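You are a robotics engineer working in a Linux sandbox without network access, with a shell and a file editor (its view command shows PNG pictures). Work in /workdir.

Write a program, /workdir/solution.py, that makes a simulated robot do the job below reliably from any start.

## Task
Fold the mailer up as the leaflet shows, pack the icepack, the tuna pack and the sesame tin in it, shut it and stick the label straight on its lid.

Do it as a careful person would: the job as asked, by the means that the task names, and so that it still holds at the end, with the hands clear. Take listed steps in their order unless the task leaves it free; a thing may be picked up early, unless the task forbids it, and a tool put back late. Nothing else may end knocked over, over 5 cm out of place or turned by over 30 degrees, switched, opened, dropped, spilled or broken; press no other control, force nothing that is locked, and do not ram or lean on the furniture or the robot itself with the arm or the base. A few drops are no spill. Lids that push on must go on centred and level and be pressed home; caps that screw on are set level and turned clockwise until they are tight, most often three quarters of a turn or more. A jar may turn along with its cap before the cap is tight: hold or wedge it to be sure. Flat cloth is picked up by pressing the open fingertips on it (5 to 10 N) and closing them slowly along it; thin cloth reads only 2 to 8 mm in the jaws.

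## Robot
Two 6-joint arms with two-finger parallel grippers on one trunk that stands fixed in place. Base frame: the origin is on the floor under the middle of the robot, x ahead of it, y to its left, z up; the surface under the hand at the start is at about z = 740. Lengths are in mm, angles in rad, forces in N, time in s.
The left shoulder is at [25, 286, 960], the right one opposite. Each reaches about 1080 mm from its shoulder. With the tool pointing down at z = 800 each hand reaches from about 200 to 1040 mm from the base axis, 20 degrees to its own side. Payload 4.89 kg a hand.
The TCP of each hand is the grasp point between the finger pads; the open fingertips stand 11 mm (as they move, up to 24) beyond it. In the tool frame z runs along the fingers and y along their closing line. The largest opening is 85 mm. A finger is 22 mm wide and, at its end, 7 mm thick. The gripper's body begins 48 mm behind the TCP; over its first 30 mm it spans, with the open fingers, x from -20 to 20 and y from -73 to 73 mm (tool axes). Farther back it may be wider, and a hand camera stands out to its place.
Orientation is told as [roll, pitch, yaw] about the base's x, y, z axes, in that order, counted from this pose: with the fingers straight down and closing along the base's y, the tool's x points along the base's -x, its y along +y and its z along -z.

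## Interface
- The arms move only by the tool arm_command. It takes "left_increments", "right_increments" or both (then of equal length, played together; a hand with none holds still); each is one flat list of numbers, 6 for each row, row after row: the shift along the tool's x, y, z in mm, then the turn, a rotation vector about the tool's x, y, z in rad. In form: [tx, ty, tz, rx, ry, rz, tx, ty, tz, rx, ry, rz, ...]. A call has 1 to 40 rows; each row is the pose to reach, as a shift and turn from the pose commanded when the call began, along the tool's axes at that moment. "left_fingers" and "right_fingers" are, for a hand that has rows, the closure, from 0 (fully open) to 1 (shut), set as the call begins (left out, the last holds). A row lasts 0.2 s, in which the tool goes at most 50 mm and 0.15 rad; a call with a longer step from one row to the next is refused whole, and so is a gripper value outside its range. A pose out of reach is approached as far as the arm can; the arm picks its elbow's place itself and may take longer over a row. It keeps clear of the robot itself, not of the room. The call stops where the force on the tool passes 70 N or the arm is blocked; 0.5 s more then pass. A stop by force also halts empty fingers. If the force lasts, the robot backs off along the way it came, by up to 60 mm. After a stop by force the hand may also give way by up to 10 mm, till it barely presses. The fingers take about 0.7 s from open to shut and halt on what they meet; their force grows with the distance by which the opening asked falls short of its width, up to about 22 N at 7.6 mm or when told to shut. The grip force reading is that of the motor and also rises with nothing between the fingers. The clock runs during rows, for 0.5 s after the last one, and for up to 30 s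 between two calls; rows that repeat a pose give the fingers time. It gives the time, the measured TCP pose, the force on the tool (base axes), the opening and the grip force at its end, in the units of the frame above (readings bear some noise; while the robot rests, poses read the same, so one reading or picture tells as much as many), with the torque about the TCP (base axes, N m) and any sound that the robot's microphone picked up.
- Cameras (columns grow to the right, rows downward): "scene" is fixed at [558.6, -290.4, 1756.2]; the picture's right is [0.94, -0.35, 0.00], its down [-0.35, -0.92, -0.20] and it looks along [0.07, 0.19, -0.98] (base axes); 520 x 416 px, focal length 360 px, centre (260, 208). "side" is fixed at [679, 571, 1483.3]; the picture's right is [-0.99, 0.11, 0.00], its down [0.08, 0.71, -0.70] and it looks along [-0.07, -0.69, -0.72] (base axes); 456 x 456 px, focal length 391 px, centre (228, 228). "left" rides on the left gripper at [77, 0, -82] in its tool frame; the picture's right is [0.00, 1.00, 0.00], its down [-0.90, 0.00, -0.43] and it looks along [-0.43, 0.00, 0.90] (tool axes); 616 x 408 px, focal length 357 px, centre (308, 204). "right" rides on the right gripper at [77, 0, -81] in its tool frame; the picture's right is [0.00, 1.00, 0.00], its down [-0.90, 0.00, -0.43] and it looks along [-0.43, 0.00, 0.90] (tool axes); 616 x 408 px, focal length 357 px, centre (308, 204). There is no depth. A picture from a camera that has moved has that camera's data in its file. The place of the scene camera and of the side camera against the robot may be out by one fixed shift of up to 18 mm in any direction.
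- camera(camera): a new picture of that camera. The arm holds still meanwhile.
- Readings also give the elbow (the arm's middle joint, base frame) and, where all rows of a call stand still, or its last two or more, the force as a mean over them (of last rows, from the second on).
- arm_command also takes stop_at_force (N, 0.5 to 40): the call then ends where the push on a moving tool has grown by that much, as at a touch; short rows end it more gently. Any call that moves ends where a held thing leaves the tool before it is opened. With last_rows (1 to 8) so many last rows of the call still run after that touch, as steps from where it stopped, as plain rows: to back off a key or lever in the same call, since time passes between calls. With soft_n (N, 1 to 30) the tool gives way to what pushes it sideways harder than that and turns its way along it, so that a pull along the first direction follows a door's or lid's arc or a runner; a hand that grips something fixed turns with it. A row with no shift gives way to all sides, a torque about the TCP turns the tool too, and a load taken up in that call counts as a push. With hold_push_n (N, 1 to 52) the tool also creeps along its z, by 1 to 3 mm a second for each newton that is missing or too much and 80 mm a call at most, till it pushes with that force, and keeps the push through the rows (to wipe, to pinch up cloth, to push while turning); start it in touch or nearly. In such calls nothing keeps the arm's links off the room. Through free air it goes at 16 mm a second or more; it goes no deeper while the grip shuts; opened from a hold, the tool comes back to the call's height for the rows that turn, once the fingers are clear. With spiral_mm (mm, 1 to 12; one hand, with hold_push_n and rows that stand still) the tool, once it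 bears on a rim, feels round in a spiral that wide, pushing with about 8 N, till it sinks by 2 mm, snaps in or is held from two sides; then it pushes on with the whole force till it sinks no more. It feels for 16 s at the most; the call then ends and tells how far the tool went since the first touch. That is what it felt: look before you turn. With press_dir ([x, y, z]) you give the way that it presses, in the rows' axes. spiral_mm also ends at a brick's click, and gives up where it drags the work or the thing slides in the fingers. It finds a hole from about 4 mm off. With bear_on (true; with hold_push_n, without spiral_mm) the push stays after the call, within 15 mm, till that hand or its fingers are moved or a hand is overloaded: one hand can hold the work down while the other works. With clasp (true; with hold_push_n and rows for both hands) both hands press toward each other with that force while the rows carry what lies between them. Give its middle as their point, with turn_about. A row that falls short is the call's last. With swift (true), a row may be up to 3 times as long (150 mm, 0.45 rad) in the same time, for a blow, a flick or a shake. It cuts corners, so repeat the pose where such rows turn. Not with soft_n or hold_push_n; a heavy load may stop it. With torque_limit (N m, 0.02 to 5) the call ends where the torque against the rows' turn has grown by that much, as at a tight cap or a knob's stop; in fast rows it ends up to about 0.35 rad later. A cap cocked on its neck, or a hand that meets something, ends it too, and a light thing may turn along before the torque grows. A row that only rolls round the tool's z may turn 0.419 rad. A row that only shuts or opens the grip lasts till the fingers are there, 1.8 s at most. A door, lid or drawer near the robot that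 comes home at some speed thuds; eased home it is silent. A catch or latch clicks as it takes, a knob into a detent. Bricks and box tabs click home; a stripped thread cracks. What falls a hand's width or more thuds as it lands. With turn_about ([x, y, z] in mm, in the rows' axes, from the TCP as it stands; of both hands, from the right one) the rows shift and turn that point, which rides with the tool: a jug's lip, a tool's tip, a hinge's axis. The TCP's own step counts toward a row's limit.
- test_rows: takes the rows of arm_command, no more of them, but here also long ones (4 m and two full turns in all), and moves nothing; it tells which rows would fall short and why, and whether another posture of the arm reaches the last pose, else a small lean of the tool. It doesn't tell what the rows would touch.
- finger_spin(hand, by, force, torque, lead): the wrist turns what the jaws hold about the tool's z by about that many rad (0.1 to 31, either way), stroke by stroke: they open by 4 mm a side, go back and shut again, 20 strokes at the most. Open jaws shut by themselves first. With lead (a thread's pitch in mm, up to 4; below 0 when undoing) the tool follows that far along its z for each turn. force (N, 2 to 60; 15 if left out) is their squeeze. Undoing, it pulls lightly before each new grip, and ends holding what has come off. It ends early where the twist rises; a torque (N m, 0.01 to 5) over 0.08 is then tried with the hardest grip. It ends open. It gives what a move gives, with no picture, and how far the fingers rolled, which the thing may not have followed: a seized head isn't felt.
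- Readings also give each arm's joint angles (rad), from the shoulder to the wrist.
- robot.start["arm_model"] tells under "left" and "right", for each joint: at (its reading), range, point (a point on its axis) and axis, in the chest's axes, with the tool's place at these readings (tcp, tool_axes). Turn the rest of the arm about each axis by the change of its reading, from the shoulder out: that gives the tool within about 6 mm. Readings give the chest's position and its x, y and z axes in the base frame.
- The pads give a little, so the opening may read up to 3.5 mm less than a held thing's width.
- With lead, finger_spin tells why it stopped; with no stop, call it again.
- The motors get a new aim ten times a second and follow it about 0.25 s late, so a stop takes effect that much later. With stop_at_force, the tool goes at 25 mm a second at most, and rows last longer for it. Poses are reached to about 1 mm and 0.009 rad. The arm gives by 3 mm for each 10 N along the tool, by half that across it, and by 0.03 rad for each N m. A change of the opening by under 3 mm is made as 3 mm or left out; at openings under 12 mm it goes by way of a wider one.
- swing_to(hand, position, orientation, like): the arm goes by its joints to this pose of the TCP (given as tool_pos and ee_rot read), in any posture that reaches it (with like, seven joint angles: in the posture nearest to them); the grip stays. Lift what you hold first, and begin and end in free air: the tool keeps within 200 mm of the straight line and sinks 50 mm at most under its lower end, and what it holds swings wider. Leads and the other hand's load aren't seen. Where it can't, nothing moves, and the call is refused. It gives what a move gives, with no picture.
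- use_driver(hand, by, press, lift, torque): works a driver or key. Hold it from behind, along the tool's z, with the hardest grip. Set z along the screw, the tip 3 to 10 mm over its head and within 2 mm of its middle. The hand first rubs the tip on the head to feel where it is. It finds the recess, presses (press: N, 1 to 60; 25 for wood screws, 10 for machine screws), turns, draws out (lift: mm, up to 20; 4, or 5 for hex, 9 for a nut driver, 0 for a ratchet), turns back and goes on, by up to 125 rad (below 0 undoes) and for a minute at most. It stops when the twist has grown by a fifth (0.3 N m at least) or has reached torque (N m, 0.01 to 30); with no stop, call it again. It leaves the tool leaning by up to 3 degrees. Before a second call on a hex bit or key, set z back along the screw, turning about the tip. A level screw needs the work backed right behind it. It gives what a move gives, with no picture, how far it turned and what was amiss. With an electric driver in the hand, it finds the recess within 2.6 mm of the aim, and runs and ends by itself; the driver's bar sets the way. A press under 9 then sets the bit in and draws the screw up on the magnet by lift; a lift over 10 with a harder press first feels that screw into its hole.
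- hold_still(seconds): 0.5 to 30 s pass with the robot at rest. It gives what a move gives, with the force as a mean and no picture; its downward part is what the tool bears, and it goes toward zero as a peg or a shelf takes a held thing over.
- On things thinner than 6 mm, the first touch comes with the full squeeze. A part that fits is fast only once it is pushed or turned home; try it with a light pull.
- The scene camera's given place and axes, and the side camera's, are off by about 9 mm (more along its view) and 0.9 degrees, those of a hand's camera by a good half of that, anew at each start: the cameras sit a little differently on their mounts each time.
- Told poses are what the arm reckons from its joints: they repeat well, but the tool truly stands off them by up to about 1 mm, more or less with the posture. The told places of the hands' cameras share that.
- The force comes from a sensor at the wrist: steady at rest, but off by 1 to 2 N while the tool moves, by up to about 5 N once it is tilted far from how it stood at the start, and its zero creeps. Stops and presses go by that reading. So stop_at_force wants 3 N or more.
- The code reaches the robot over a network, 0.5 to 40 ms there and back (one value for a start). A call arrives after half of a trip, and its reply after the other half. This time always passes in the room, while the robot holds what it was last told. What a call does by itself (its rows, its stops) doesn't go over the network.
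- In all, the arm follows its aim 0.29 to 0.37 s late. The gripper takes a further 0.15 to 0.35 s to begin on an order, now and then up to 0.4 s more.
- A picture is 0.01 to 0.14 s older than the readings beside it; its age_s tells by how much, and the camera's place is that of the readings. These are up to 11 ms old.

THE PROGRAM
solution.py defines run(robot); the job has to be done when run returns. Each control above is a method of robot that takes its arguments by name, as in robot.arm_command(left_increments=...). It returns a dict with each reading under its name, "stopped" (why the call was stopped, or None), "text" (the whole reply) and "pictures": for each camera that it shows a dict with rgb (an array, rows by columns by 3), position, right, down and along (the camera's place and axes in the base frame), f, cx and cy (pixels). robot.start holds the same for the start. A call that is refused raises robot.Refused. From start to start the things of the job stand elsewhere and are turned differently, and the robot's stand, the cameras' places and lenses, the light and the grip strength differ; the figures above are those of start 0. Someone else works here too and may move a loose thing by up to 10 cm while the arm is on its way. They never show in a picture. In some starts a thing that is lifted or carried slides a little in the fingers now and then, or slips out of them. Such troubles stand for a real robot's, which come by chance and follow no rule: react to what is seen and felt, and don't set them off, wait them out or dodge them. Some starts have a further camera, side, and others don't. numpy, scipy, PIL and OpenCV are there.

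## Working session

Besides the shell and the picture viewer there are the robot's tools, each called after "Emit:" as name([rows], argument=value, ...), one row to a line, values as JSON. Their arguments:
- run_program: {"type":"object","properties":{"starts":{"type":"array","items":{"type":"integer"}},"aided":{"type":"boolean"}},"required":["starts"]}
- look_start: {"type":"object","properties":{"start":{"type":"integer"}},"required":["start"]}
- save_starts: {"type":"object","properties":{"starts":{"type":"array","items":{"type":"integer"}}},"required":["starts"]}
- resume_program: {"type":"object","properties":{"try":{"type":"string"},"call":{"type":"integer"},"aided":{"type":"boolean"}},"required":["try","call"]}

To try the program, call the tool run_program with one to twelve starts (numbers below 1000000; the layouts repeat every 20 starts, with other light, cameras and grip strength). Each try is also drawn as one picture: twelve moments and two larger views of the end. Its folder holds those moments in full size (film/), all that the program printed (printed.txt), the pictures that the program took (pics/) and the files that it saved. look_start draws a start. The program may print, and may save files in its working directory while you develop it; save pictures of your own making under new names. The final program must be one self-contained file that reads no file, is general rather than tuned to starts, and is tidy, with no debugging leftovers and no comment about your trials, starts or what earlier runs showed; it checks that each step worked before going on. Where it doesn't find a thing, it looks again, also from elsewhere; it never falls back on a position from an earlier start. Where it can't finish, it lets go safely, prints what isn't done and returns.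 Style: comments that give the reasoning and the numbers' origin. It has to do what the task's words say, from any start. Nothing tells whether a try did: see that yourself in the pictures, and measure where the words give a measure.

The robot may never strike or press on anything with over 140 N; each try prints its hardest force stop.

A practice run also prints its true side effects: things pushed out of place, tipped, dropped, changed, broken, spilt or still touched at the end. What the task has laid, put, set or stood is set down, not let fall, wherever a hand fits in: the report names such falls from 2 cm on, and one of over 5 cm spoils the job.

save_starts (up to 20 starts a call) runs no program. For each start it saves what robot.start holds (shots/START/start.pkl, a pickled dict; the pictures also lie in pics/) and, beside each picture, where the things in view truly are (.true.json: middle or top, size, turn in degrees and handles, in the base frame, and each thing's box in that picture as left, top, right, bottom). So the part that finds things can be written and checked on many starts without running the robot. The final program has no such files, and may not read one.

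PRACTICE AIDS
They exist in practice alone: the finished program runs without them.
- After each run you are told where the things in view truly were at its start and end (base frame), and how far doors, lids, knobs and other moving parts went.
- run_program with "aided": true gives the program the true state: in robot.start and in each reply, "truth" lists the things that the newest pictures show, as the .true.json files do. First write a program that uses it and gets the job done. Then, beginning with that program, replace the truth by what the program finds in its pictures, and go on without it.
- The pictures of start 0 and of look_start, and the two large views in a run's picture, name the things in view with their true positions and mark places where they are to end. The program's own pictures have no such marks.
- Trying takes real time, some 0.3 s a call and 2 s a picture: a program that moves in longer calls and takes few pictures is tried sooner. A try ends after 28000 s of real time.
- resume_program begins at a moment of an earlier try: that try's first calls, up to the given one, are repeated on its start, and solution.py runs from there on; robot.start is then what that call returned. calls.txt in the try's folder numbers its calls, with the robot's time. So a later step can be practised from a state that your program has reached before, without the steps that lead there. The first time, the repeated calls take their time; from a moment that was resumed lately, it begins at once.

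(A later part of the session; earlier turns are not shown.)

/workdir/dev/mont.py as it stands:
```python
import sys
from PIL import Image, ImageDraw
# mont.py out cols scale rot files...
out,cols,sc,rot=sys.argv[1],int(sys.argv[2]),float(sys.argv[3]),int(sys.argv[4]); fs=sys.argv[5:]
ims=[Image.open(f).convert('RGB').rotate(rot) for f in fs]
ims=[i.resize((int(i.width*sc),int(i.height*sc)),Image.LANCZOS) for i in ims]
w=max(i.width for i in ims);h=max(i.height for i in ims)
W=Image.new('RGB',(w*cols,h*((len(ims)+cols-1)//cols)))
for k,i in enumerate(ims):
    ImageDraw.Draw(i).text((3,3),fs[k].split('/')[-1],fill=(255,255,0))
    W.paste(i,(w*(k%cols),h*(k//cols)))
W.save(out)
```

Emit:
run_program(starts=[0], aided=true)

```text
start 0: the program ran to its end; ended at 52 s after 27 calls; force stops 0; side effects: kit box left side is still touched; picture: runs/015_start0/film.png
truly, at the start (base frame, mm): mailer middle [672.0, -151.0, 741.0], turned -91.0 degrees; icepack middle [584.0, 214.0, 752.0], turned 107.0 degrees; mailer inside top [676.0, -151.0, 743.0], turned -91.0 degrees; tuna pack middle [743.0, 262.0, 752.0], turned 107.0 degrees; sesame tin middle [664.0, 238.0, 752.0], turned 107.0 degrees; label middle [756.0, -445.0, 815.0], turned -79.0 degrees; mailer right front ear middle [585.0, -257.0, 741.0], turned to -0.0 degrees (shut 90.0, open 0.0); mailer right wall top middle [669.0, -313.0, 741.0], turned to -0.0 degrees (shut 90.0, open 0.0); mailer right inner wall middle [668.0, -350.0, 741.0], turned to -0.0 degrees (shut 90.0, open 0.0); mailer right outer wall middle [669.0, -275.0, 741.0], turned to -0.0 degrees (shut 90.0, open 0.0); mailer front wall middle [586.0, -149.0, 741.0], turned to 0.0 degrees (shut 90.0, open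 0.0); goods tray middle [664.0, 238.0, 744.0], turned 107.0 degrees; mailer left inner wall middle [677.0, 48.0, 741.0], turned to -0.0 degrees (shut 90.0, open 0.0); mailer right back ear middle [755.0, -261.0, 741.0], turned to 0.0 degrees (shut 90.0, open 0.0); mailer left wall top middle [676.0, 11.0, 741.0], turned to -0.0 degrees (shut 90.0, open 0.0); mailer left front ear middle [590.0, -42.0, 741.0], turned to -0.0 degrees (shut 90.0, open 0.0)
truly, at the end (base frame, mm): mailer middle [672.0, -152.0, 742.0], turned -92.0 degrees; icepack middle [584.0, 214.0, 752.0], turned 107.0 degrees; mailer inside top [676.0, -152.0, 743.0], turned -92.0 degrees; tuna pack middle [743.0, 262.0, 752.0], turned 107.0 degrees; sesame tin middle [664.0, 238.0, 752.0], turned 107.0 degrees; label middle [756.0, -445.0, 815.0], turned -79.0 degrees; mailer left wall top middle [677.0, 10.0, 741.0], turned to 0.9 degrees (shut 90.0, open 0.0); mailer left outer wall middle [676.0, -28.0, 741.0], turned to -0.1 degrees (shut 90.0, open 0.0); mailer left inner wall middle [678.0, 47.0, 742.0], turned to -0.0 degrees (shut 90.0, open 0.0); mailer back wall middle [759.0, -155.0, 745.0], turned to 4.9 degrees (shut 90.0, open 0.0); mailer left front ear middle [591.0, -42.0, 742.0], turned to 0.0 degrees (shut 90.0, open 0.0); mailer right back ear middle [754.0, -262.0, 744.0], turned to 0.0 degrees (shut 90.0, open 0.0); mailer lid middle [843.0, -157.0, 750.0], turned to -1.8 degrees (shut 90.0, open 0.0); mailer left back ear middle [761.0, -47.0, 744.0], turned to 0.0 degrees (shut 90.0, open 0.0); mailer right lid wing middle [839.0, -260.0, 750.0], turned to 0.5 degrees (shut 90.0, open 0.0); mailer right outer wall middle [669.0, -275.0, 742.0], turned to 0.0 degrees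 (shut 90.0, open 0.0)
truly, parts that move: mailer right front ear turns from 90 (shut) to 0 (open) degrees: -0 at the start, -0 to -0 on the way, 0 at the end; mailer right wall top turns from 90 (shut) to 0 (open) degrees: -0 at the start, -0 to -0 on the way, -0 at the end; mailer right inner wall turns from 90 (shut) to 0 (open) degrees: -0 at the start, -0 to -0 on the way, -0 at the end; mailer right outer wall turns from 90 (shut) to 0 (open) degrees: -0 at the start, -0 to -0 on the way, 0 at the end; mailer front wall turns from 90 (shut) to 0 (open) degrees: 0 at the start, 0 to 0 on the way, 0 at the end; mailer left inner wall turns from 90 (shut) to 0 (open) degrees: -0 at the start, -0 to -0 on the way, -0 at the end; mailer right back ear turns from 90 (shut) to 0 (open) degrees: 0 at the start, 0 to 0 on the way, 0 at the end; mailer left wall top turns from 90 (shut) to 0 (open) degrees: -0 at the start, -0 to 0.9 on the way, 0.9 at the end
edge lift: table 1.2 edge 0.2 True
[lift] t=17.2 | r tip[180.6 -94.   33.5] e[-0.6 -0.2  0.6] F[ 3.5 -3.9 -0.7] g46.2 | M[672.0, -152.0, 741.0] -92.0 t0 LID=6 Rwing=3
[lift] t=18.6 | r tip[169.6 -93.6  64.2] e[-1.   0.4 -0.3] F[ 4.5 -3.5  0.1] g46.6 | M[672.0, -152.0, 741.0] -92.0 t0 LID=13 Rwing=5
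[lift] t=20.1 | r tip[153.  -93.2  92.7] e[-0.3  0.4  0.2] F[ 4.5 -4.1  1.3] g46.6 | M[672.0, -152.0, 741.0] -92.0 t0 LID=14 Rwing=5
[lift] t=21.6 | r tip[172.3 -93.3  58.5] e[ 0.5 -0.1 -0.2] F[ 6.4 -3.6  2.4] g47.4 | M[672.0, -152.0, 741.0] -92.0 t0 LID=8 Rwing=3
[released] t=22.6 | l tip[-29.2  59.3   7.6] e[ 0.4  0.  -0. ] F[-7.2  3.6 38. ] g0.0 | r tip[181.2 -96.3  61.2] e[0. 0. 0.] F[-1.4 -0.9  0.4] g45.1 | M[672.0, -152.0, 741.0] -92.0 t0 LID=-1 Rwing=1
[115] t=29.7 | l tip[-29.1  59.2   7.7] e[ 0.5 -0.1  0. ] F[-7.   3.3 39.9] g0.0 | r tip[ 16.8 -93.9 129.6] e[ 1.1 -0.9  0.5] F[-1.5 -0.7  0.9] g0.0 | M[672.0, -152.0, 741.0] -92.0 t0 BW=4
[rel] t=32.8 | l tip[-29.   59.2   7.6] e[ 0.6 -0.1 -0.1] F[-6.9  2.6 39.5] g0.0 | r tip[162.1 -99.9  95.4] e[ 0.3 -0.1  0.1] F[-1.2 -1.1  1.6] g0.0 | M[672.0, -152.0, 741.0] -92.0 t0 BW=4 LID=-2
[side hold] t=38.2 | l tip[-14.8 141.3   7.5] e[0. 0. 0.] F[-9.9  2.2 31.1] g0.0 | r tip[ 162.3 -100.2   95.7] e[ 0.4 -0.4  0.5] F[-1.1 -1.2  1.6] g0.0 | M[672.0, -152.0, 742.0] -92.0 t0 BW=5 LID=-2 Ltop=1
[slid] t=43.0 | l tip[-14.7 141.3   7.5] e[0.1 0.  0. ] F[-11.    2.   39.5] g0.0 | r tip[38.3  8.7 50.7] e[-0.  -0.3  0.7] F[-1.4 -1.5  1.7] g0.0 | M[672.0, -152.0, 742.0] -92.0 t0 BW=5 LID=-2 Ltop=1
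[over] t=47.5 | l tip[-14.6 141.3   7.5] e[0.2 0.  0. ] F[-11.    2.   39.2] g0.0 | r tip[ 7.9  8.5 34.4] e[ 0.2 -0.4  1.3] F[-0.4 -1.   1.1] g0.0 | M[672.0, -152.0, 742.0] -92.0 t0 BW=5 Ltop=1
[done] t=52.3 | l tip[-14.6 141.3   7.5] e[0.2 0.  0. ] F[-10.8   2.4  39.1] g0.0 | r tip[ 71.1 -40.5  54. ] e[-37.7  90.6 -54.6] F[-2.9 -1.8  0.7] g0.0 | M[672.0, -152.0, 742.0] -92.0 t0 BW=5 LID=-2 Ltop=1
[done] t=52.3 | l tip[-14.6 141.3   7.5] e[0.2 0.  0. ] F[-10.8   2.4  39.1] g0.0 | r tip[ 71.1 -40.5  54. ] e[-37.7  90.6 -54.6] F[-2.9 -1.8  0.7] g0.0 | M[672.0, -152.0, 742.0] -92.0 t0 BW=5 LID=-2 Ltop=1
```

```bash
cd /workdir; python3 - <<'E'
import pickle
o=pickle.load(open('runs/015_start0/out.pkl','rb'))
t=o[-1]['state']['text']; print('\n'.join(l for l in t.split('\n') if not l.startswith('left') and not l.startswith('chest'))[:900])
E
ls runs/015_start0/pics | grep png; python3 dev/mont.py /tmp/a.png 3 1.2 0 $(ls runs/015_start0/pics/*side.png | tail -3)
```

```text
clock: 52.3
right_tool_pos: [759.6, -200.4, 808.8]
right_ee_rot: [0.892, -0.188, 1.326]
right_contact_force: [-2.9, -1.7, 0.7]
right_moment: [0.11, -0.32, -0.31]
right_finger_gap: 0.0
right_gripper_force: 13.1
right_joint angles: [0.014, 1.468, 0.0, 0.026, 0.63, 1.253, -1.55]
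right_elbow: [483.1, -407.1, 1003.0]
right hand out of reach, approached as far as the arm can: row 1 (row 1: joint 3 at its end (1 is at the shoulder); short by 21.0 mm and 0.0 rad)
right joints allow a turn about the tool's z of: [4.538, -1.396]
000_left.png
000_right.png
000_scene.png
000_side.png
019_side.png
027_side.png
029_side.png
033_scene.png
034_side.png
```

View /tmp/a.png

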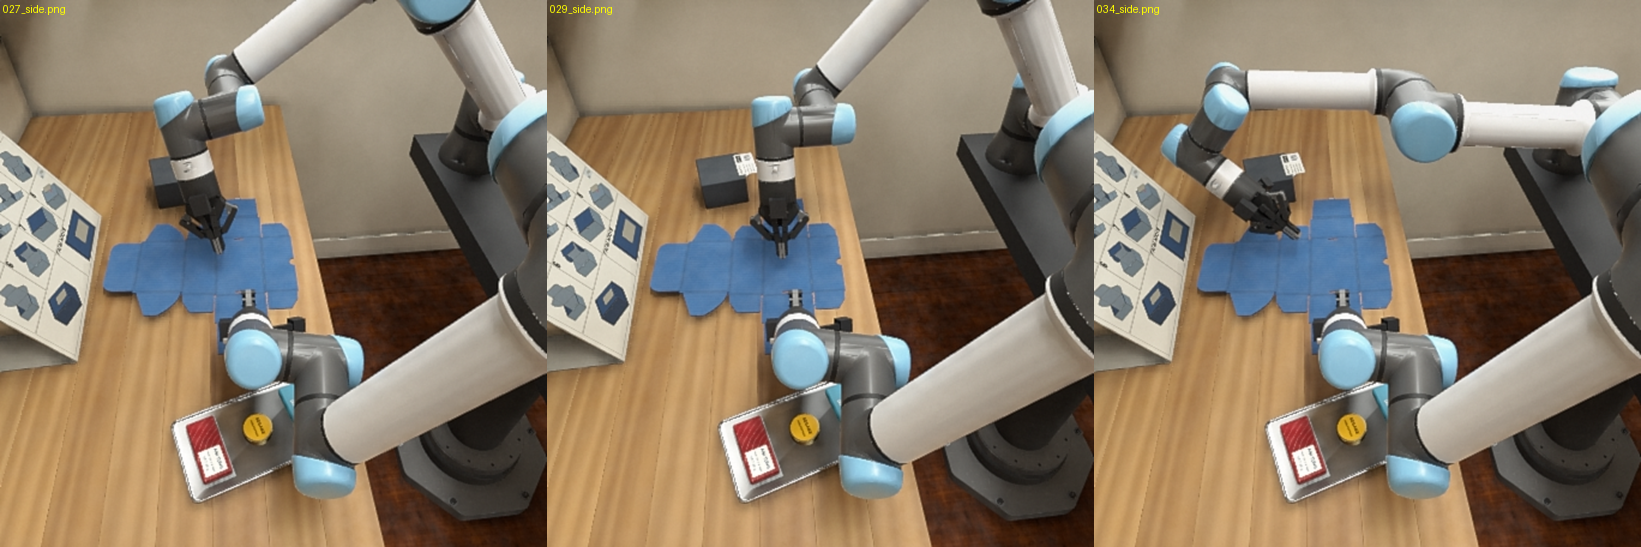

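```bash
cd /workdir; ls; ls dev runs; cat dev/lib0.py dev/lib1.py dev/lib2.py
```

```text
dev
pics
runs
shots
solution.py
start0
dev:
e1.py
e2.py
e3.py
e4.py
e5.py
g.py
lib0.py
lib1.py
lib2.py
mont.py
ortho.py

runs:
002_start1
003_start0
004_start0
005_start0
006_start0
007_start0
008_start0
009_start0
010_start0
011_start0
012_start0
013_start0
014_start0
015_start0
import numpy as np, cv2, pickle, time
from scipy.spatial.transform import Rotation as Rot, Slerp
R0 = np.diag([-1.0, 1.0, -1.0])
def rpy2R(e): return Rot.from_euler('xyz', e).as_matrix() @ R0
def R2rpy(R): return Rot.from_matrix(R @ R0).as_euler('xyz')
def rz(a): return Rot.from_euler('z', a).as_matrix()
def ry(a): return Rot.from_euler('y', a).as_matrix()
def rx(a): return Rot.from_euler('x', a).as_matrix()
rad = np.radians
def V(*a): return np.array(a, float)

class Bot:
    def __init__(s, robot):
        s.r = robot; s.last = robot.start
        s.cmd = {h: s.meas(h) for h in ('left', 'right')}
    def meas(s, h):
        return np.array(s.last[h + '_tool_pos'], float), rpy2R(s.last[h + '_ee_rot'])
    def move(s, goals, step=40, astep=0.13, fingers=None, hold=0, **kw):
        # goals: {hand: [(p,R),...]}
        n = None; paths = {}
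        K = len(next(iter(goals.values())))
        cur = {h: s.cmd[h] for h in goals}
        for h in goals: paths[h] = []
        for k in range(K):
            n = 1
            for h in goals:
                p, R = goals[h][k]; p0, Ra = cur[h]
                n = max(n, int(np.ceil(np.linalg.norm(p - p0) / step)), int(np.ceil(Rot.from_matrix(Ra.T @ R).magnitude() / astep)))
            for h in goals:
                p, R = goals[h][k]; p0, Ra = cur[h]
                rv = Rot.from_matrix(Ra.T @ R).as_rotvec()
                for i in range(1, n + 1):
                    paths[h].append((p0 + (p - p0) * i / n, Ra @ Rot.from_rotvec(rv * i / n).as_matrix()))
                cur[h] = (np.array(p, float), R)
        for h in goals: paths[h] += [paths[h][-1]] * hold
        N = len(next(iter(paths.values())))
        for a in range(0, N, 40):
            args = dict(kw)
            for h in goals:
                p0, Ra = s.cmd[h]; rows = []
                for p, R in paths[h][a:a + 40]:
                    rows += list(Ra.T @ (p - p0)) + list(Rot.from_matrix(Ra.T @ R).as_rotvec())
                args[h + '_increments'] = [float(v) for v in rows]
                if fingers and h in fingers: args[h + '_fingers'] = float(fingers[h])
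            s.last = s.r.arm_command(**args)
            if s.last['stopped']:
                for h in goals: s.cmd[h] = s.meas(h)
                break
            for h in goals: s.cmd[h] = paths[h][a:a + 40][-1]
        return s.last
    def pic(s, cam):
        r = s.r.camera(camera=cam)
        return r
SHORT={'mailer front wall':'FW','mailer back wall':'BW','mailer lid':'LID','mailer tuck flap':'TUCK'}
for s_,c_ in (('left','L'),('right','R')):
    for n_,k_ in (('front ear','fe'),('back ear','be'),('outer wall','out'),('wall top','top'),('inner wall','in'),('lid wing','wing')):
        SHORT[f'mailer {s_} {n_}']=c_+k_
def unit(v):
    v=np.array(v,float); return v/np.linalg.norm(v)
def frame(z,y=None,x=None):
    z=unit(z)
    if y is not None:
        y=np.array(y,float); y=unit(y-z*(y@z)); x=np.cross(y,z)
    else:
        x=np.array(x,float); x=unit(x-z*(x@z)); y=np.cross(z,x)
    return np.stack([x,y,z],1)
class X(Bot):
    def __init__(s,robot):
        super().__init__(robot); s.out=[]; s.T={}
        s.setM()
    def truth(s,r=None):
        r=r or s.last
        return {t['name']:t for t in r.get('truth',[])}
    def setM(s,c=None,yaw=None):
        if c is None:
            t=s.truth()['mailer']; c=t['centre']; yaw=rad(t['yaw']+90)
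        s.c=V(c[0],c[1],740); s.M=rz(yaw)
    def P(s,tip,R,off=(0,0,24)):
        Rw=s.M@R
        return (s.c+s.M@np.array(tip,float)-Rw@np.array(off,float),Rw)
    def tip(s,h,off=(0,0,24),cmd=False):
        p,R=s.cmd[h] if cmd else s.meas(h)
        return s.M.T@(p+R@np.array(off,float)-s.c)
    def log(s,tag,hs=('left','right')):
        r=s.last; T=s.truth()
        o=f"[{tag}] t={r['clock']}"
        if r['stopped']: o+=f" STOP({r['stopped'][:70]})"
        for h in hs:
            F=s.M.T@np.array(r.get(h+'_mean force',r[h+'_contact_force']))
            o+=f" | {h[0]} tip{np.round(s.tip(h),1)} e{np.round(s.tip(h)-s.tip(h,cmd=True),1)} F{np.round(F,1)} g{r[h+'_finger_gap']}"
        if 'mailer' in T: o+=f" | M{T['mailer']['centre']} {T['mailer']['yaw']} t{T['mailer']['tilt']}"
        o+=' '+' '.join(f"{k}={T[n]['now']:.0f}" for n,k in SHORT.items() if n in T and abs(T[n]['now'])>0.5)
        for k in r:
            if 'sound' in k or 'hear' in k: o+=f" {k}:{r[k]}"
        print(o)
    def snap(s,*cams):
        for c in cams:
            r=s.pic(c); r['state']={k:v for k,v in s.last.items() if k!='pictures'}; s.out.append(r)
            if 'truth' in r: s.last['truth']=r['truth']
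    def save(s): pickle.dump(s.out,open('out.pkl','wb'))
np.set_printoptions(suppress=True,linewidth=200)
def _dir(s,h,d): return [float(v) for v in s.cmd[h][1].T@s.M@unit(d)]
X.dir=_dir
def _bear(s,h,n,d=(0,0,-1),rows=8):
    s.move({h:[s.cmd[h]]},hold=rows,hold_push_n=n,bear_on=True,press_dir=s.dir(h,d)); 
X.bear=_bear
def tipz(gap):
    # fingertip distance beyond the TCP as a function of the opening
    y=gap/2+12.5
    return 24-(57.1*np.cos(np.arcsin(0/57.1))-np.sqrt(57.1**2-(gap/2-5.0)**2))*0.93+0.2
def ang(b,k):
    n=[n for n,v in SHORT.items() if v==k][0]; T=b.truth()
    return T[n]['now'] if n in T else np.nan
SIDE={'left':1,'right':-1}; OTHER={'left':'right','right':'left'}
UP=V(0,0,1)
def lean(x=0,y=0,cam=(-1,0,0)):
    """Tool leaning by x, y degrees toward the mailer's +x, +y; camera side toward cam."""
    return frame(-V(np.tan(rad(x)),np.tan(rad(y)),1),x=cam)
CLOSED=np.array([(sx*x,sy*y,z) for sx in(1,-1) for sy in (1,-1) for x,y,z in ((9,6.5,24),(11,6.5,22),(7.5,13,17.5))])
def support(R,d):
    """Point of the shut fingertips (tool axes) that is foremost along d; centred where several tie."""
    h=CLOSED@(R.T@d); w=np.exp((h-h.max())/0.7); p=w@CLOSED/w.sum()
    return p+(R.T@d)*(h.max()-p@(R.T@d))
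class Y(X):
    def Q(s,p,R,d): return s.P(p,R,support(R,np.array(d,float)))
    def mv(s,h,poses,f=None,**kw):
        return s.move({h:poses},fingers=None if f is None else {h:f},**kw)
    def sync(s,h): s.cmd[h]=s.meas(h)
    def F(s,h): return s.M.T@np.array(s.last.get(h+'_mean force',s.last[h+'_contact_force']))
    def rel(s,h,d,**kw):
        p,R=s.cmd[h]; return s.mv(h,[(p+s.M@np.array(d,float),R)],**kw)
    def hold(s,h,x,y,R,n=35,via=None):
        s.mv(h,(via or [])+[s.Q((x,y,18),R,-UP),s.Q((x,y,10),R,-UP),s.Q((x,y,4),R,-UP)],f=1,step=30)
        s.bear(h,n,rows=8); s.sync(h)
    def unhold(s,h,dz=15):
        s.sync(h); s.rel(h,(0,0,dz+12),step=10); s.sync(h)
    def retruth(s,cam='scene'):
        s.snap(cam); T=s.truth()
        t=T['mailer']; ys=[]
        s.setM(t['centre'],rad(t['yaw']+90))
    def edge_lift(s,h,hinge,e,r,n_in,R,top,push,gap=45):
        """hinge: point of the crease abreast of the contact; e: flat direction; n_in: into the edge."""
        sg=np.sign(R[:,1]@-n_in); off=(0,sg*gap/2,tipz(gap))
        edge=hinge+e*r; edge[2]=0
        s.mv(h,[s.P(edge-n_in*8+UP*50,R,off),s.P(edge-n_in*8+UP*7,R,off)],f=1-gap/85.,step=30,hold=1)
        s.mv(h,[s.P(edge-n_in*8-UP*4,R,off)],step=1.5,stop_at_force=3)
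        t=s.tip(h,off); z0=t[2]
        s.mv(h,[s.P(t+n_in*16+UP*0.2,R,off)],step=1.5,stop_at_force=3)
        print('edge lift: table',z0.round(1),'edge',((s.tip(h,off)-edge)@n_in).round(1),bool(s.last['stopped']))
        ax=np.cross(e,UP)
        def turn(a): return Rot.from_rotvec(ax*rad(a)).as_matrix()
        s.mv(h,[s.cmd[h]],hold=5,hold_push_n=push,press_dir=s.dir(h,n_in))
        A=np.linspace(0,top,4); A=list(A)+[top*0.6]
        for a0,a1 in zip(A,A[1:]):
            s.sync(h); t=s.tip(h,off)
            s.mv(h,[s.P(t+(turn(a)-turn(a0))@e*r,R,off) for a in np.linspace(a0,a1,5)[1:]],step=10,hold_push_n=push,press_dir=s.dir(h,turn((a0+a1)/2)@n_in))
            s.log('lift',[h])
        s.sync(h); s.rel(h,turn(A[-1])@-n_in*14,step=7); s.sync(h)
```

```bash
cd /workdir; cat dev/e5.py; cat dev/e4.py; cat runs/015_start0/printed.txt | head -80
```

```text
def arc(hinge,e,a,r,out=0):
    a=rad(a); return hinge+(e*np.cos(a)+UP*np.sin(a))*r+(e*np.sin(a)-UP*np.cos(a))*out
def inward(e,a): return -e*np.sin(rad(a))+UP*np.cos(rad(a))
def back_wall(b):
    L,Rh='left','right'; e=V(1,0,0); H=V(51.5,-102,1.5)
    RH=lean(0,50)
    n_in=unit((-0.945,0.326,0)); R=frame(-unit(UP-n_in*np.tan(rad(5))),x=(-0.326,-0.945,0))
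    b.move({L:[b.Q((-30,70,100),RH,-UP)],Rh:[b.Q((190,-105,120),R,-UP)]},fingers={L:1,Rh:0.47})
    b.hold(L,-30,70,RH,40)
    b.edge_lift(Rh,H,e,155.5,n_in,R,36,6); b.log('released')
    def Rp(a): return lean(np.interp(a,(10,60,110,150),(15,15,15,0)),-20,(0,-1,0))
    def push(a,r=155.5,y=-102,out=1.5):
        R=Rp(a); h=V(51.5,y,1.5); phi=max(a,75)
        E=arc(h,e,a,r,out); tip=E-14*(e*np.cos(rad(phi))+UP*np.sin(rad(phi)))
        return b.Q(tip,R,inward(e,phi))
    b.mv(Rh,[b.Q((222,-102,50),Rp(10),-UP)],f=1,hold=2)
    b.mv(Rh,[b.Q((222,-102,4),Rp(10),-UP)]+[push(a) for a in np.arange(8,116,6)],step=20,hold=2); b.log('115'); b.snap('side')
    b.mv(Rh,[push(a,out=4) for a in np.arange(110,49,-6)],step=25,hold=1); b.log('rel')
    b.unhold(L); b.hold(L,-15,152,RH,40); b.log('side hold')
    b.mv(Rh,[push(a) for a in np.arange(56,117,6)]+[push(116,150,-50),push(116,72,0)],step=20,hold=1); b.log('slid'); b.snap('side')
    b.mv(Rh,[push(a,72,0) for a in np.arange(120,153,4)],step=6,hold=10); b.log('over'); b.snap('side')
    b.mv(Rh,[push(a,72,0) for a in np.arange(148,109,-6)]+[b.Q(arc(V(51.5,-40,1.5),e,a,58,1.5),lean(125-a+5,-25,(0,-1,0)),inward(e,a)) for a in (100,90,80)],step=15,hold=1)
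    b.rel(Rh,(40,-100,60)); b.log('done'); b.snap('scene','side'); b.log('done')
def run(robot):
    b = Y(robot); b.setM((672,-151),rad(-1.3))
    back_wall(b)
    b.save()
def run(robot):
    b = X(robot); b.setM((676,-151),rad(-1.3))
    RR=ry(rad(-20))@rz(rad(90))@R0
    g=47.4
    s=np.sign(RR[0,1]); off=(0,-s*g/2,tipz(g)); F0=V(0,0,0.3)
    def lg(t):
        r=b.last; F=b.M.T@np.array(r.get('right_mean force',r['right_contact_force']))-F0; p=b.tip('right',off); a=ang(b,'FW')
        print(t,'t',r['clock'],'a',a,'p',p.round(1),'F',F.round(1),'g',r['right_finger_gap'],b.truth()['mailer']['centre'],r['stopped'] or '')
    def arc(a,r=70.5,dz=0): return V(-51.5-r*np.cos(rad(a)),-20,r*np.sin(rad(a))+dz)
    def pose(a,r=57):
        # finger face a little steeper than the wall, tip just behind the wall's outer face
        R=ry(rad(np.clip(a+10,60,100)-90))@rz(rad(90))@R0
        return b.P(arc(a,r)+V(-1.5,0,1.5),R,off)
    def go(a,A,t):
        b.move({'right':[pose(x) for x in np.linspace(a,A,int(abs(A-a)/7)+2)]},step=12,hold=2); lg(t)
    lg('90'); b.last=robot.hold_still(seconds=25); lg('held')
    go(90,35,'rel')
    for k in range(2):
        go(35,90,'90'); go(90,35,'rel')
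    a=35
    for A in (125,140,150,160,170):
        go(a,A,A); a=A*0.62-18; go(A,a,'rel')
    b.snap('right','side'); b.log('x')
    b.save()
edge lift: table 1.2 edge 0.2 True
[lift] t=17.2 | r tip[180.6 -94.   33.5] e[-0.6 -0.2  0.6] F[ 3.5 -3.9 -0.7] g46.2 | M[672.0, -152.0, 741.0] -92.0 t0 LID=6 Rwing=3
[lift] t=18.6 | r tip[169.6 -93.6  64.2] e[-1.   0.4 -0.3] F[ 4.5 -3.5  0.1] g46.6 | M[672.0, -152.0, 741.0] -92.0 t0 LID=13 Rwing=5
[lift] t=20.1 | r tip[153.  -93.2  92.7] e[-0.3  0.4  0.2] F[ 4.5 -4.1  1.3] g46.6 | M[672.0, -152.0, 741.0] -92.0 t0 LID=14 Rwing=5
[lift] t=21.6 | r tip[172.3 -93.3  58.5] e[ 0.5 -0.1 -0.2] F[ 6.4 -3.6  2.4] g47.4 | M[672.0, -152.0, 741.0] -92.0 t0 LID=8 Rwing=3
[released] t=22.6 | l tip[-29.2  59.3   7.6] e[ 0.4  0.  -0. ] F[-7.2  3.6 38. ] g0.0 | r tip[181.2 -96.3  61.2] e[0. 0. 0.] F[-1.4 -0.9  0.4] g45.1 | M[672.0, -152.0, 741.0] -92.0 t0 LID=-1 Rwing=1
[115] t=29.7 | l tip[-29.1  59.2   7.7] e[ 0.5 -0.1  0. ] F[-7.   3.3 39.9] g0.0 | r tip[ 16.8 -93.9 129.6] e[ 1.1 -0.9  0.5] F[-1.5 -0.7  0.9] g0.0 | M[672.0, -152.0, 741.0] -92.0 t0 BW=4
[rel] t=32.8 | l tip[-29.   59.2   7.6] e[ 0.6 -0.1 -0.1] F[-6.9  2.6 39.5] g0.0 | r tip[162.1 -99.9  95.4] e[ 0.3 -0.1  0.1] F[-1.2 -1.1  1.6] g0.0 | M[672.0, -152.0, 741.0] -92.0 t0 BW=4 LID=-2
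[side hold] t=38.2 | l tip[-14.8 141.3   7.5] e[0. 0. 0.] F[-9.9  2.2 31.1] g0.0 | r tip[ 162.3 -100.2   95.7] e[ 0.4 -0.4  0.5] F[-1.1 -1.2  1.6] g0.0 | M[672.0, -152.0, 742.0] -92.0 t0 BW=5 LID=-2 Ltop=1
[slid] t=43.0 | l tip[-14.7 141.3   7.5] e[0.1 0.  0. ] F[-11.    2.   39.5] g0.0 | r tip[38.3  8.7 50.7] e[-0.  -0.3  0.7] F[-1.4 -1.5  1.7] g0.0 | M[672.0, -152.0, 742.0] -92.0 t0 BW=5 LID=-2 Ltop=1
[over] t=47.5 | l tip[-14.6 141.3   7.5] e[0.2 0.  0. ] F[-11.    2.   39.2] g0.0 | r tip[ 7.9  8.5 34.4] e[ 0.2 -0.4  1.3] F[-0.4 -1.   1.1] g0.0 | M[672.0, -152.0, 742.0] -92.0 t0 BW=5 Ltop=1
[done] t=52.3 | l tip[-14.6 141.3   7.5] e[0.2 0.  0. ] F[-10.8   2.4  39.1] g0.0 | r tip[ 71.1 -40.5  54. ] e[-37.7  90.6 -54.6] F[-2.9 -1.8  0.7] g0.0 | M[672.0, -152.0, 742.0] -92.0 t0 BW=5 LID=-2 Ltop=1
[done] t=52.3 | l tip[-14.6 141.3   7.5] e[0.2 0.  0. ] F[-10.8   2.4  39.1] g0.0 | r tip[ 71.1 -40.5  54. ] e[-37.7  90.6 -54.6] F[-2.9 -1.8  0.7] g0.0 | M[672.0, -152.0, 742.0] -92.0 t0 BW=5 LID=-2 Ltop=1
```

View /workdir/start0/pics/000_scene.png

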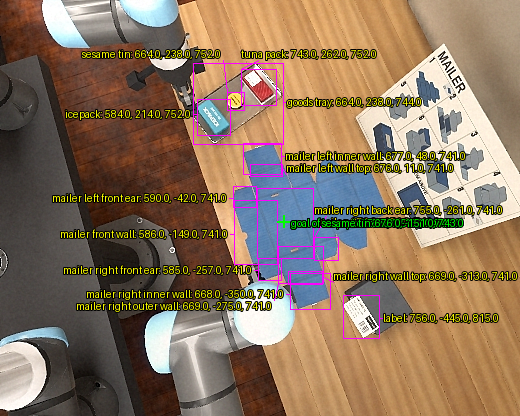

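```bash
cd /workdir; ls pics; ls runs/015_start0 runs/015_start0/pics; cat runs/015_start0/calls.txt | head -50; python3 - <<'E'
import pickle,json
s=pickle.load(open('shots/0/start.pkl','rb'))
print(s.keys())
print(json.dumps(s['arm_model'],indent=0)[:3000].replace('\n',' '))
E
```

```text
runs/015_start0:
calls.txt
film
film.png
out.pkl
pics
printed.txt
solution.py

runs/015_start0/pics:
000_left.json
000_left.png
000_right.json
000_right.png
000_scene.json
000_scene.png
000_side.json
000_side.png
019_side.json
019_side.png
027_side.json
027_side.png
029_side.json
029_side.png
033_scene.json
033_scene.png
034_side.json
034_side.png
1 2.7 s arm_command
2 4.3 s arm_command
3 6.8 s arm_command
4 9.5 s arm_command
5 11.7 s arm_command
6 13.9 s arm_command
7 15.7 s arm_command
8 17.2 s arm_command
9 18.6 s arm_command
10 20.1 s arm_command
11 21.6 s arm_command
12 22.6 s arm_command
13 24.5 s arm_command
14 29.7 s arm_command
15 29.8 s camera
16 32.8 s arm_command
17 34.1 s arm_command
18 35.7 s arm_command
19 38.2 s arm_command
20 43.0 s arm_command
21 43.0 s camera
22 47.5 s arm_command
23 47.5 s camera
24 51.2 s arm_command
25 52.3 s arm_command
26 52.3 s camera
27 52.3 s camera
dict_keys(['stopped', 'text', 'clock', 'left_tool_pos', 'left_ee_rot', 'left_contact_force', 'left_moment', 'left_finger_gap', 'left_gripper_force', 'left_joint angles', 'left_elbow', 'right_tool_pos', 'right_ee_rot', 'right_contact_force', 'right_moment', 'right_finger_gap', 'right_gripper_force', 'right_joint angles', 'right_elbow', 'chest position', 'chest axes', 'pictures', 'arm_model'])
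{ "left": { "at": [ 0.25517, 0.13788, 0.0, 1.76453, 1.90363, 1.57097, 0.25534 ], "range": [ [ -2.96706, 2.96706 ], [ -1.65806, 1.95477 ], [ 0.0, 0.0 ], [ 0.03491, 2.86234 ], [ -1.15192, 4.76475 ], [ -2.96706, 2.96706 ], [ -3.05433, 3.05433 ] ], "point": [ [ 60.0, 420.0, 0.0 ], [ 25.2, 286.5, 0.0 ], [ 25.2, 286.5, 0.0 ], [ 114.8, 398.5, 421.0 ], [ 473.4, 305.0, 293.3 ], [ 441.4, 182.1, 293.3 ], [ 538.2, 156.8, 193.5 ] ], "axis": [ [ 0.0, 0.0, -1.0 ], [ 0.2523, 0.9676, 0.0 ], [ 0.0, 0.0, 0.0 ], [ 0.2523, 0.9676, 0.0 ], [ -0.2523, -0.9676, 0.0 ], [ 0.9676, -0.2523, 0.0012 ], [ -0.0012, 0.0002, 1.0 ] ], "slides": [ false, false, false, false, false, false, false ], "tcp": [ 538.4, 156.8, 51.4 ], "tool_axes": [ [ -1.0, -0.0003, -0.0012 ], [ -0.0003, 1.0, -0.0002 ], [ 0.0012, -0.0002, -1.0 ] ] }, "right": { "at": [ -0.06597, 0.03368, 0.0, 1.92405, 1.95861, 1.57184, -0.06528 ], "range": [ [ -2.96706, 2.96706 ], [ -1.65806, 1.95477 ], [ 0.0, 0.0 ], [ 0.03491, 2.86234 ], [ -1.15192, 4.76475 ], [ -2.96706, 2.96706 ], [ -3.05433, 3.05433 ] ], "point": [ [ 60.0, -420.0, 0.0 ], [ 69.1, -282.3, 0.0 ], [ 69.1, -282.3, 0.0 ], [ 74.8, -414.0, 424.8 ], [ 437.0, -437.9, 276.8 ], [ 445.4, -311.2, 276.8 ], [ 545.2, -317.9, 176.9 ] ], "axis": [ [ 0.0, 0.0, 1.0 ], [ 0.066, 0.9978, 0.0 ], [ 0.0, 0.0, 0.0 ], [ 0.066, 0.9978, 0.0 ], [ -0.066, -0.9978, 0.0 ], [ -0.9978, 0.066, -0.0009 ], [ 0.0008, -0.0011, -1.0 ] ], "slides": [ false, false, false, false, false, false, false ], "tcp": [ 545.3, -318.0, 34.9 ], "tool_axes": [ [ -1.0, 0.0007, -0.0008 ], [ 0.0007, 1.0, -0.0011 ], [ 0.0008, -0.0011, -1.0 ] ] } }
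```

```bash
cd /workdir; python3 - <<'E'
import json,glob
for f in sorted(glob.glob('shots/0/pics/*scene*.true.json')):
    d=json.load(open(f))
    for t in (d if isinstance(d,list) else d.get('things',d)):
        print({k:v for k,v in t.items() if k!='box'})
E
```

```text
{'name': 'mailer', 'centre': [672.0, -151.0, 741.0], 'size': [176.0, 103.0, 3.0], 'yaw': -91.0, 'tilt': 0, 'foot_top_z': [740.0, 743.0]}
{'name': 'icepack', 'centre': [584.0, 214.0, 752.0], 'size': [105.0, 52.0, 16.0], 'yaw': 107.0, 'tilt': 0, 'foot_top_z': [744.0, 760.0]}
{'name': 'mailer inside', 'top': [676.0, -151.0, 743.0], 'size': [132.0, 76.0], 'yaw': -91.0}
{'name': 'tuna pack', 'centre': [743.0, 262.0, 752.0], 'size': [100.0, 48.0, 16.0], 'yaw': 107.0, 'tilt': 0, 'foot_top_z': [744.0, 760.0]}
{'name': 'sesame tin', 'centre': [664.0, 238.0, 752.0], 'size': [50.0, 50.0, 16.0], 'yaw': 107.0, 'tilt': 0, 'foot_top_z': [744.0, 760.0]}
{'name': 'label', 'centre': [756.0, -445.0, 815.0], 'size': [90.0, 46.0, 0.0], 'yaw': -79.0, 'tilt': 0, 'foot_top_z': [815.0, 816.0]}
{'name': 'mailer right front ear', 'centre': [585.0, -257.0, 741.0], 'handles': [[588.0, -274.0, 741.0]], 'moves': 'turns', 'axis': [-1.0, 0.02, 0.0], 'pivot': [583.0, -234.0, 741.0], 'now': -0.0, 'shut_open': [90.0, 0.0]}
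{'name': 'mailer right wall top', 'centre': [669.0, -313.0, 741.0], 'moves': 'turns', 'axis': [-1.0, 0.02, 0.0], 'pivot': [669.0, -309.0, 741.0], 'now': -0.0, 'shut_open': [90.0, 0.0]}
{'name': 'mailer right inner wall', 'centre': [668.0, -350.0, 741.0], 'handles': [[667.0, -377.0, 741.0]], 'moves': 'turns', 'axis': [-1.0, 0.02, 0.0], 'pivot': [668.0, -316.0, 741.0], 'now': -0.0, 'shut_open': [90.0, 0.0]}
{'name': 'mailer right outer wall', 'centre': [669.0, -275.0, 741.0], 'moves': 'turns', 'axis': [-1.0, 0.02, 0.0], 'pivot': [670.0, -240.0, 741.0], 'now': -0.0, 'shut_open': [90.0, 0.0]}
{'name': 'mailer front wall', 'centre': [586.0, -149.0, 741.0], 'moves': 'turns', 'axis': [0.02, 1.0, 0.0], 'pivot': [621.0, -150.0, 741.0], 'now': 0.0, 'shut_open': [90.0, 0.0]}
{'name': 'goods tray', 'centre': [664.0, 238.0, 744.0], 'size': [140.0, 260.0, 8.0], 'yaw': 107.0, 'tilt': 0, 'foot_top_z': [740.0, 748.0]}
{'name': 'mailer left inner wall', 'centre': [677.0, 48.0, 741.0], 'handles': [[678.0, 75.0, 741.0]], 'moves': 'turns', 'axis': [1.0, -0.02, 0.0], 'pivot': [676.0, 14.0, 741.0], 'now': -0.0, 'shut_open': [90.0, 0.0]}
{'name': 'mailer right back ear', 'centre': [755.0, -261.0, 741.0], 'handles': [[751.0, -278.0, 741.0]], 'moves': 'turns', 'axis': [-1.0, 0.02, 0.0], 'pivot': [758.0, -238.0, 741.0], 'now': 0.0, 'shut_open': [90.0, 0.0]}
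{'name': 'mailer left wall top', 'centre': [676.0, 11.0, 741.0], 'moves': 'turns', 'axis': [1.0, -0.02, 0.0], 'pivot': [676.0, 7.0, 741.0], 'now': -0.0, 'shut_open': [90.0, 0.0]}
{'name': 'mailer left front ear', 'centre': [590.0, -42.0, 741.0], 'handles': [[594.0, -25.0, 741.0]], 'moves': 'turns', 'axis': [1.0, -0.02, 0.0], 'pivot': [587.0, -64.0, 741.0], 'now': -0.0, 'shut_open': [90.0, 0.0]}
```

```bash
cd /workdir; mkdir -p tmp; python3 - <<'E'
import pickle,json,cv2,numpy as np
# where is the leaflet best visible? show side and scene enlarged
s=pickle.load(open('shots/0/start.pkl','rb'))
im=s['pictures']['scene']['rgb'][:,:,::-1]
c=cv2.resize(im[30:260,360:520],None,fx=4,fy=4,interpolation=cv2.INTER_CUBIC)
cv2.imwrite('tmp/leaf.png',cv2.rotate(c,cv2.ROTATE_90_COUNTERCLOCKWISE))
E
ls runs/*/pics | head -150 | tr '\n' ' '
```

```text
runs/002_start1/pics: 000_left.json 000_left.png 000_right.json 000_right.png 000_scene.json 000_scene.png 000_side.json 000_side.png  runs/003_start0/pics: 000_left.json 000_left.png 000_right.json 000_right.png 000_scene.json 000_scene.png 000_side.json 000_side.png 002_right.json 002_right.png 004_right.json 004_right.png 007_right.json 007_right.png 009_right.json 009_right.png 011_right.json 011_right.png 014_right.json 014_right.png 016_right.json 016_right.png 018_right.json 018_right.png 021_right.json 021_right.png 023_right.json 023_right.png 025_right.json 025_right.png 027_right.json 027_right.png 030_right.json 030_right.png 032_right.json 032_right.png 033_scene.json 033_scene.png 034_side.json 034_side.png  runs/004_start0/pics: 000_left.json 000_left.png 000_right.json 000_right.png 000_scene.json 000_scene.png 000_side.json 000_side.png 005_right.json 005_right.png 007_right.json 007_right.png 010_right.json 010_right.png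 012_right.json 012_right.png 015_right.json 015_right.png 017_right.json 017_right.png 020_right.json 020_right.png 021_scene.json 021_scene.png 022_side.json 022_side.png  runs/005_start0/pics: 000_left.json 000_left.png 000_right.json 000_right.png 000_scene.json 000_scene.png 000_side.json 000_side.png 014_right.json 014_right.png 015_scene.json 015_scene.png 022_right.json 022_right.png 023_scene.json 023_scene.png 024_side.json 024_side.png  runs/006_start0/pics: 000_left.json 000_left.png 000_right.json 000_right.png 000_scene.json 000_scene.png 000_side.json 000_side.png 008_right.json 008_right.png 009_scene.json 009_scene.png 019_right.json 019_right.png 020_side.json 020_side.png  runs/007_start0/pics: 000_left.json 000_left.png 000_right.json 000_right.png 000_scene.json 000_scene.png 000_side.json 000_side.png 018_right.json 018_right.png 019_side.json 019_side.png  runs/008_start0/pics: 000_left.json 000_left.png 000_right.json 000_right.png 000_scene.json 000_scene.png 000_side.json 000_side.png 013_right.json 013_right.png 014_side.json 014_side.png  runs/009_start0/pics: 000_left.json 000_left.png 000_right.json 
```

View /workdir/tmp/leaf.png

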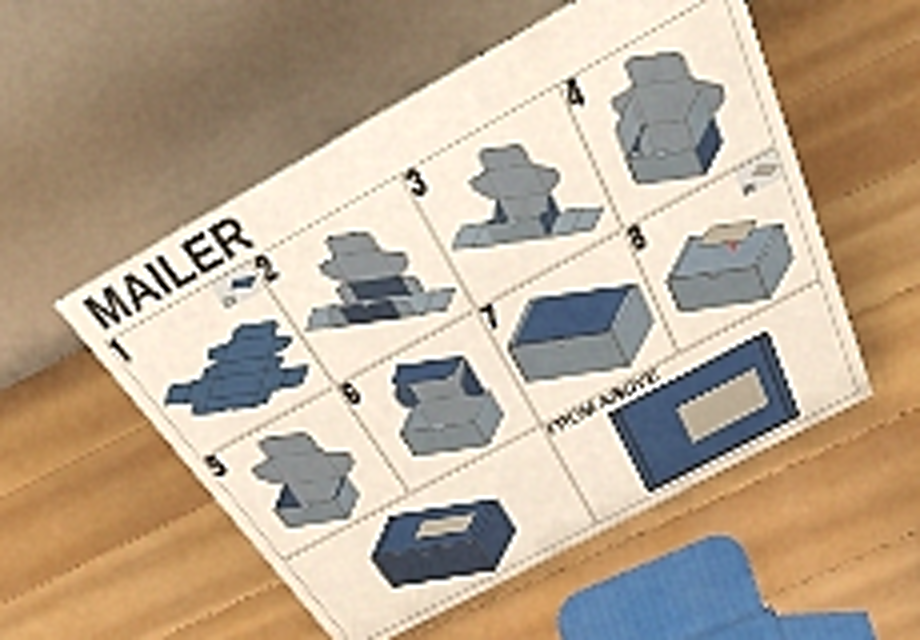

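```bash
cd /workdir; python3 - <<'E'
import pickle,json,cv2,numpy as np
out=[]
for k in range(20):
    s=pickle.load(open(f'shots/{k}/start.pkl','rb'))
    im=s['pictures']['scene']['rgb'][:,:,::-1]
    out.append(cv2.resize(im,(390,312),interpolation=cv2.INTER_AREA))
rows=[np.hstack(out[i*5:i*5+5]) for i in range(4)]
cv2.imwrite('tmp/all.png',np.vstack(rows))
E
```

```text
(no output)
```

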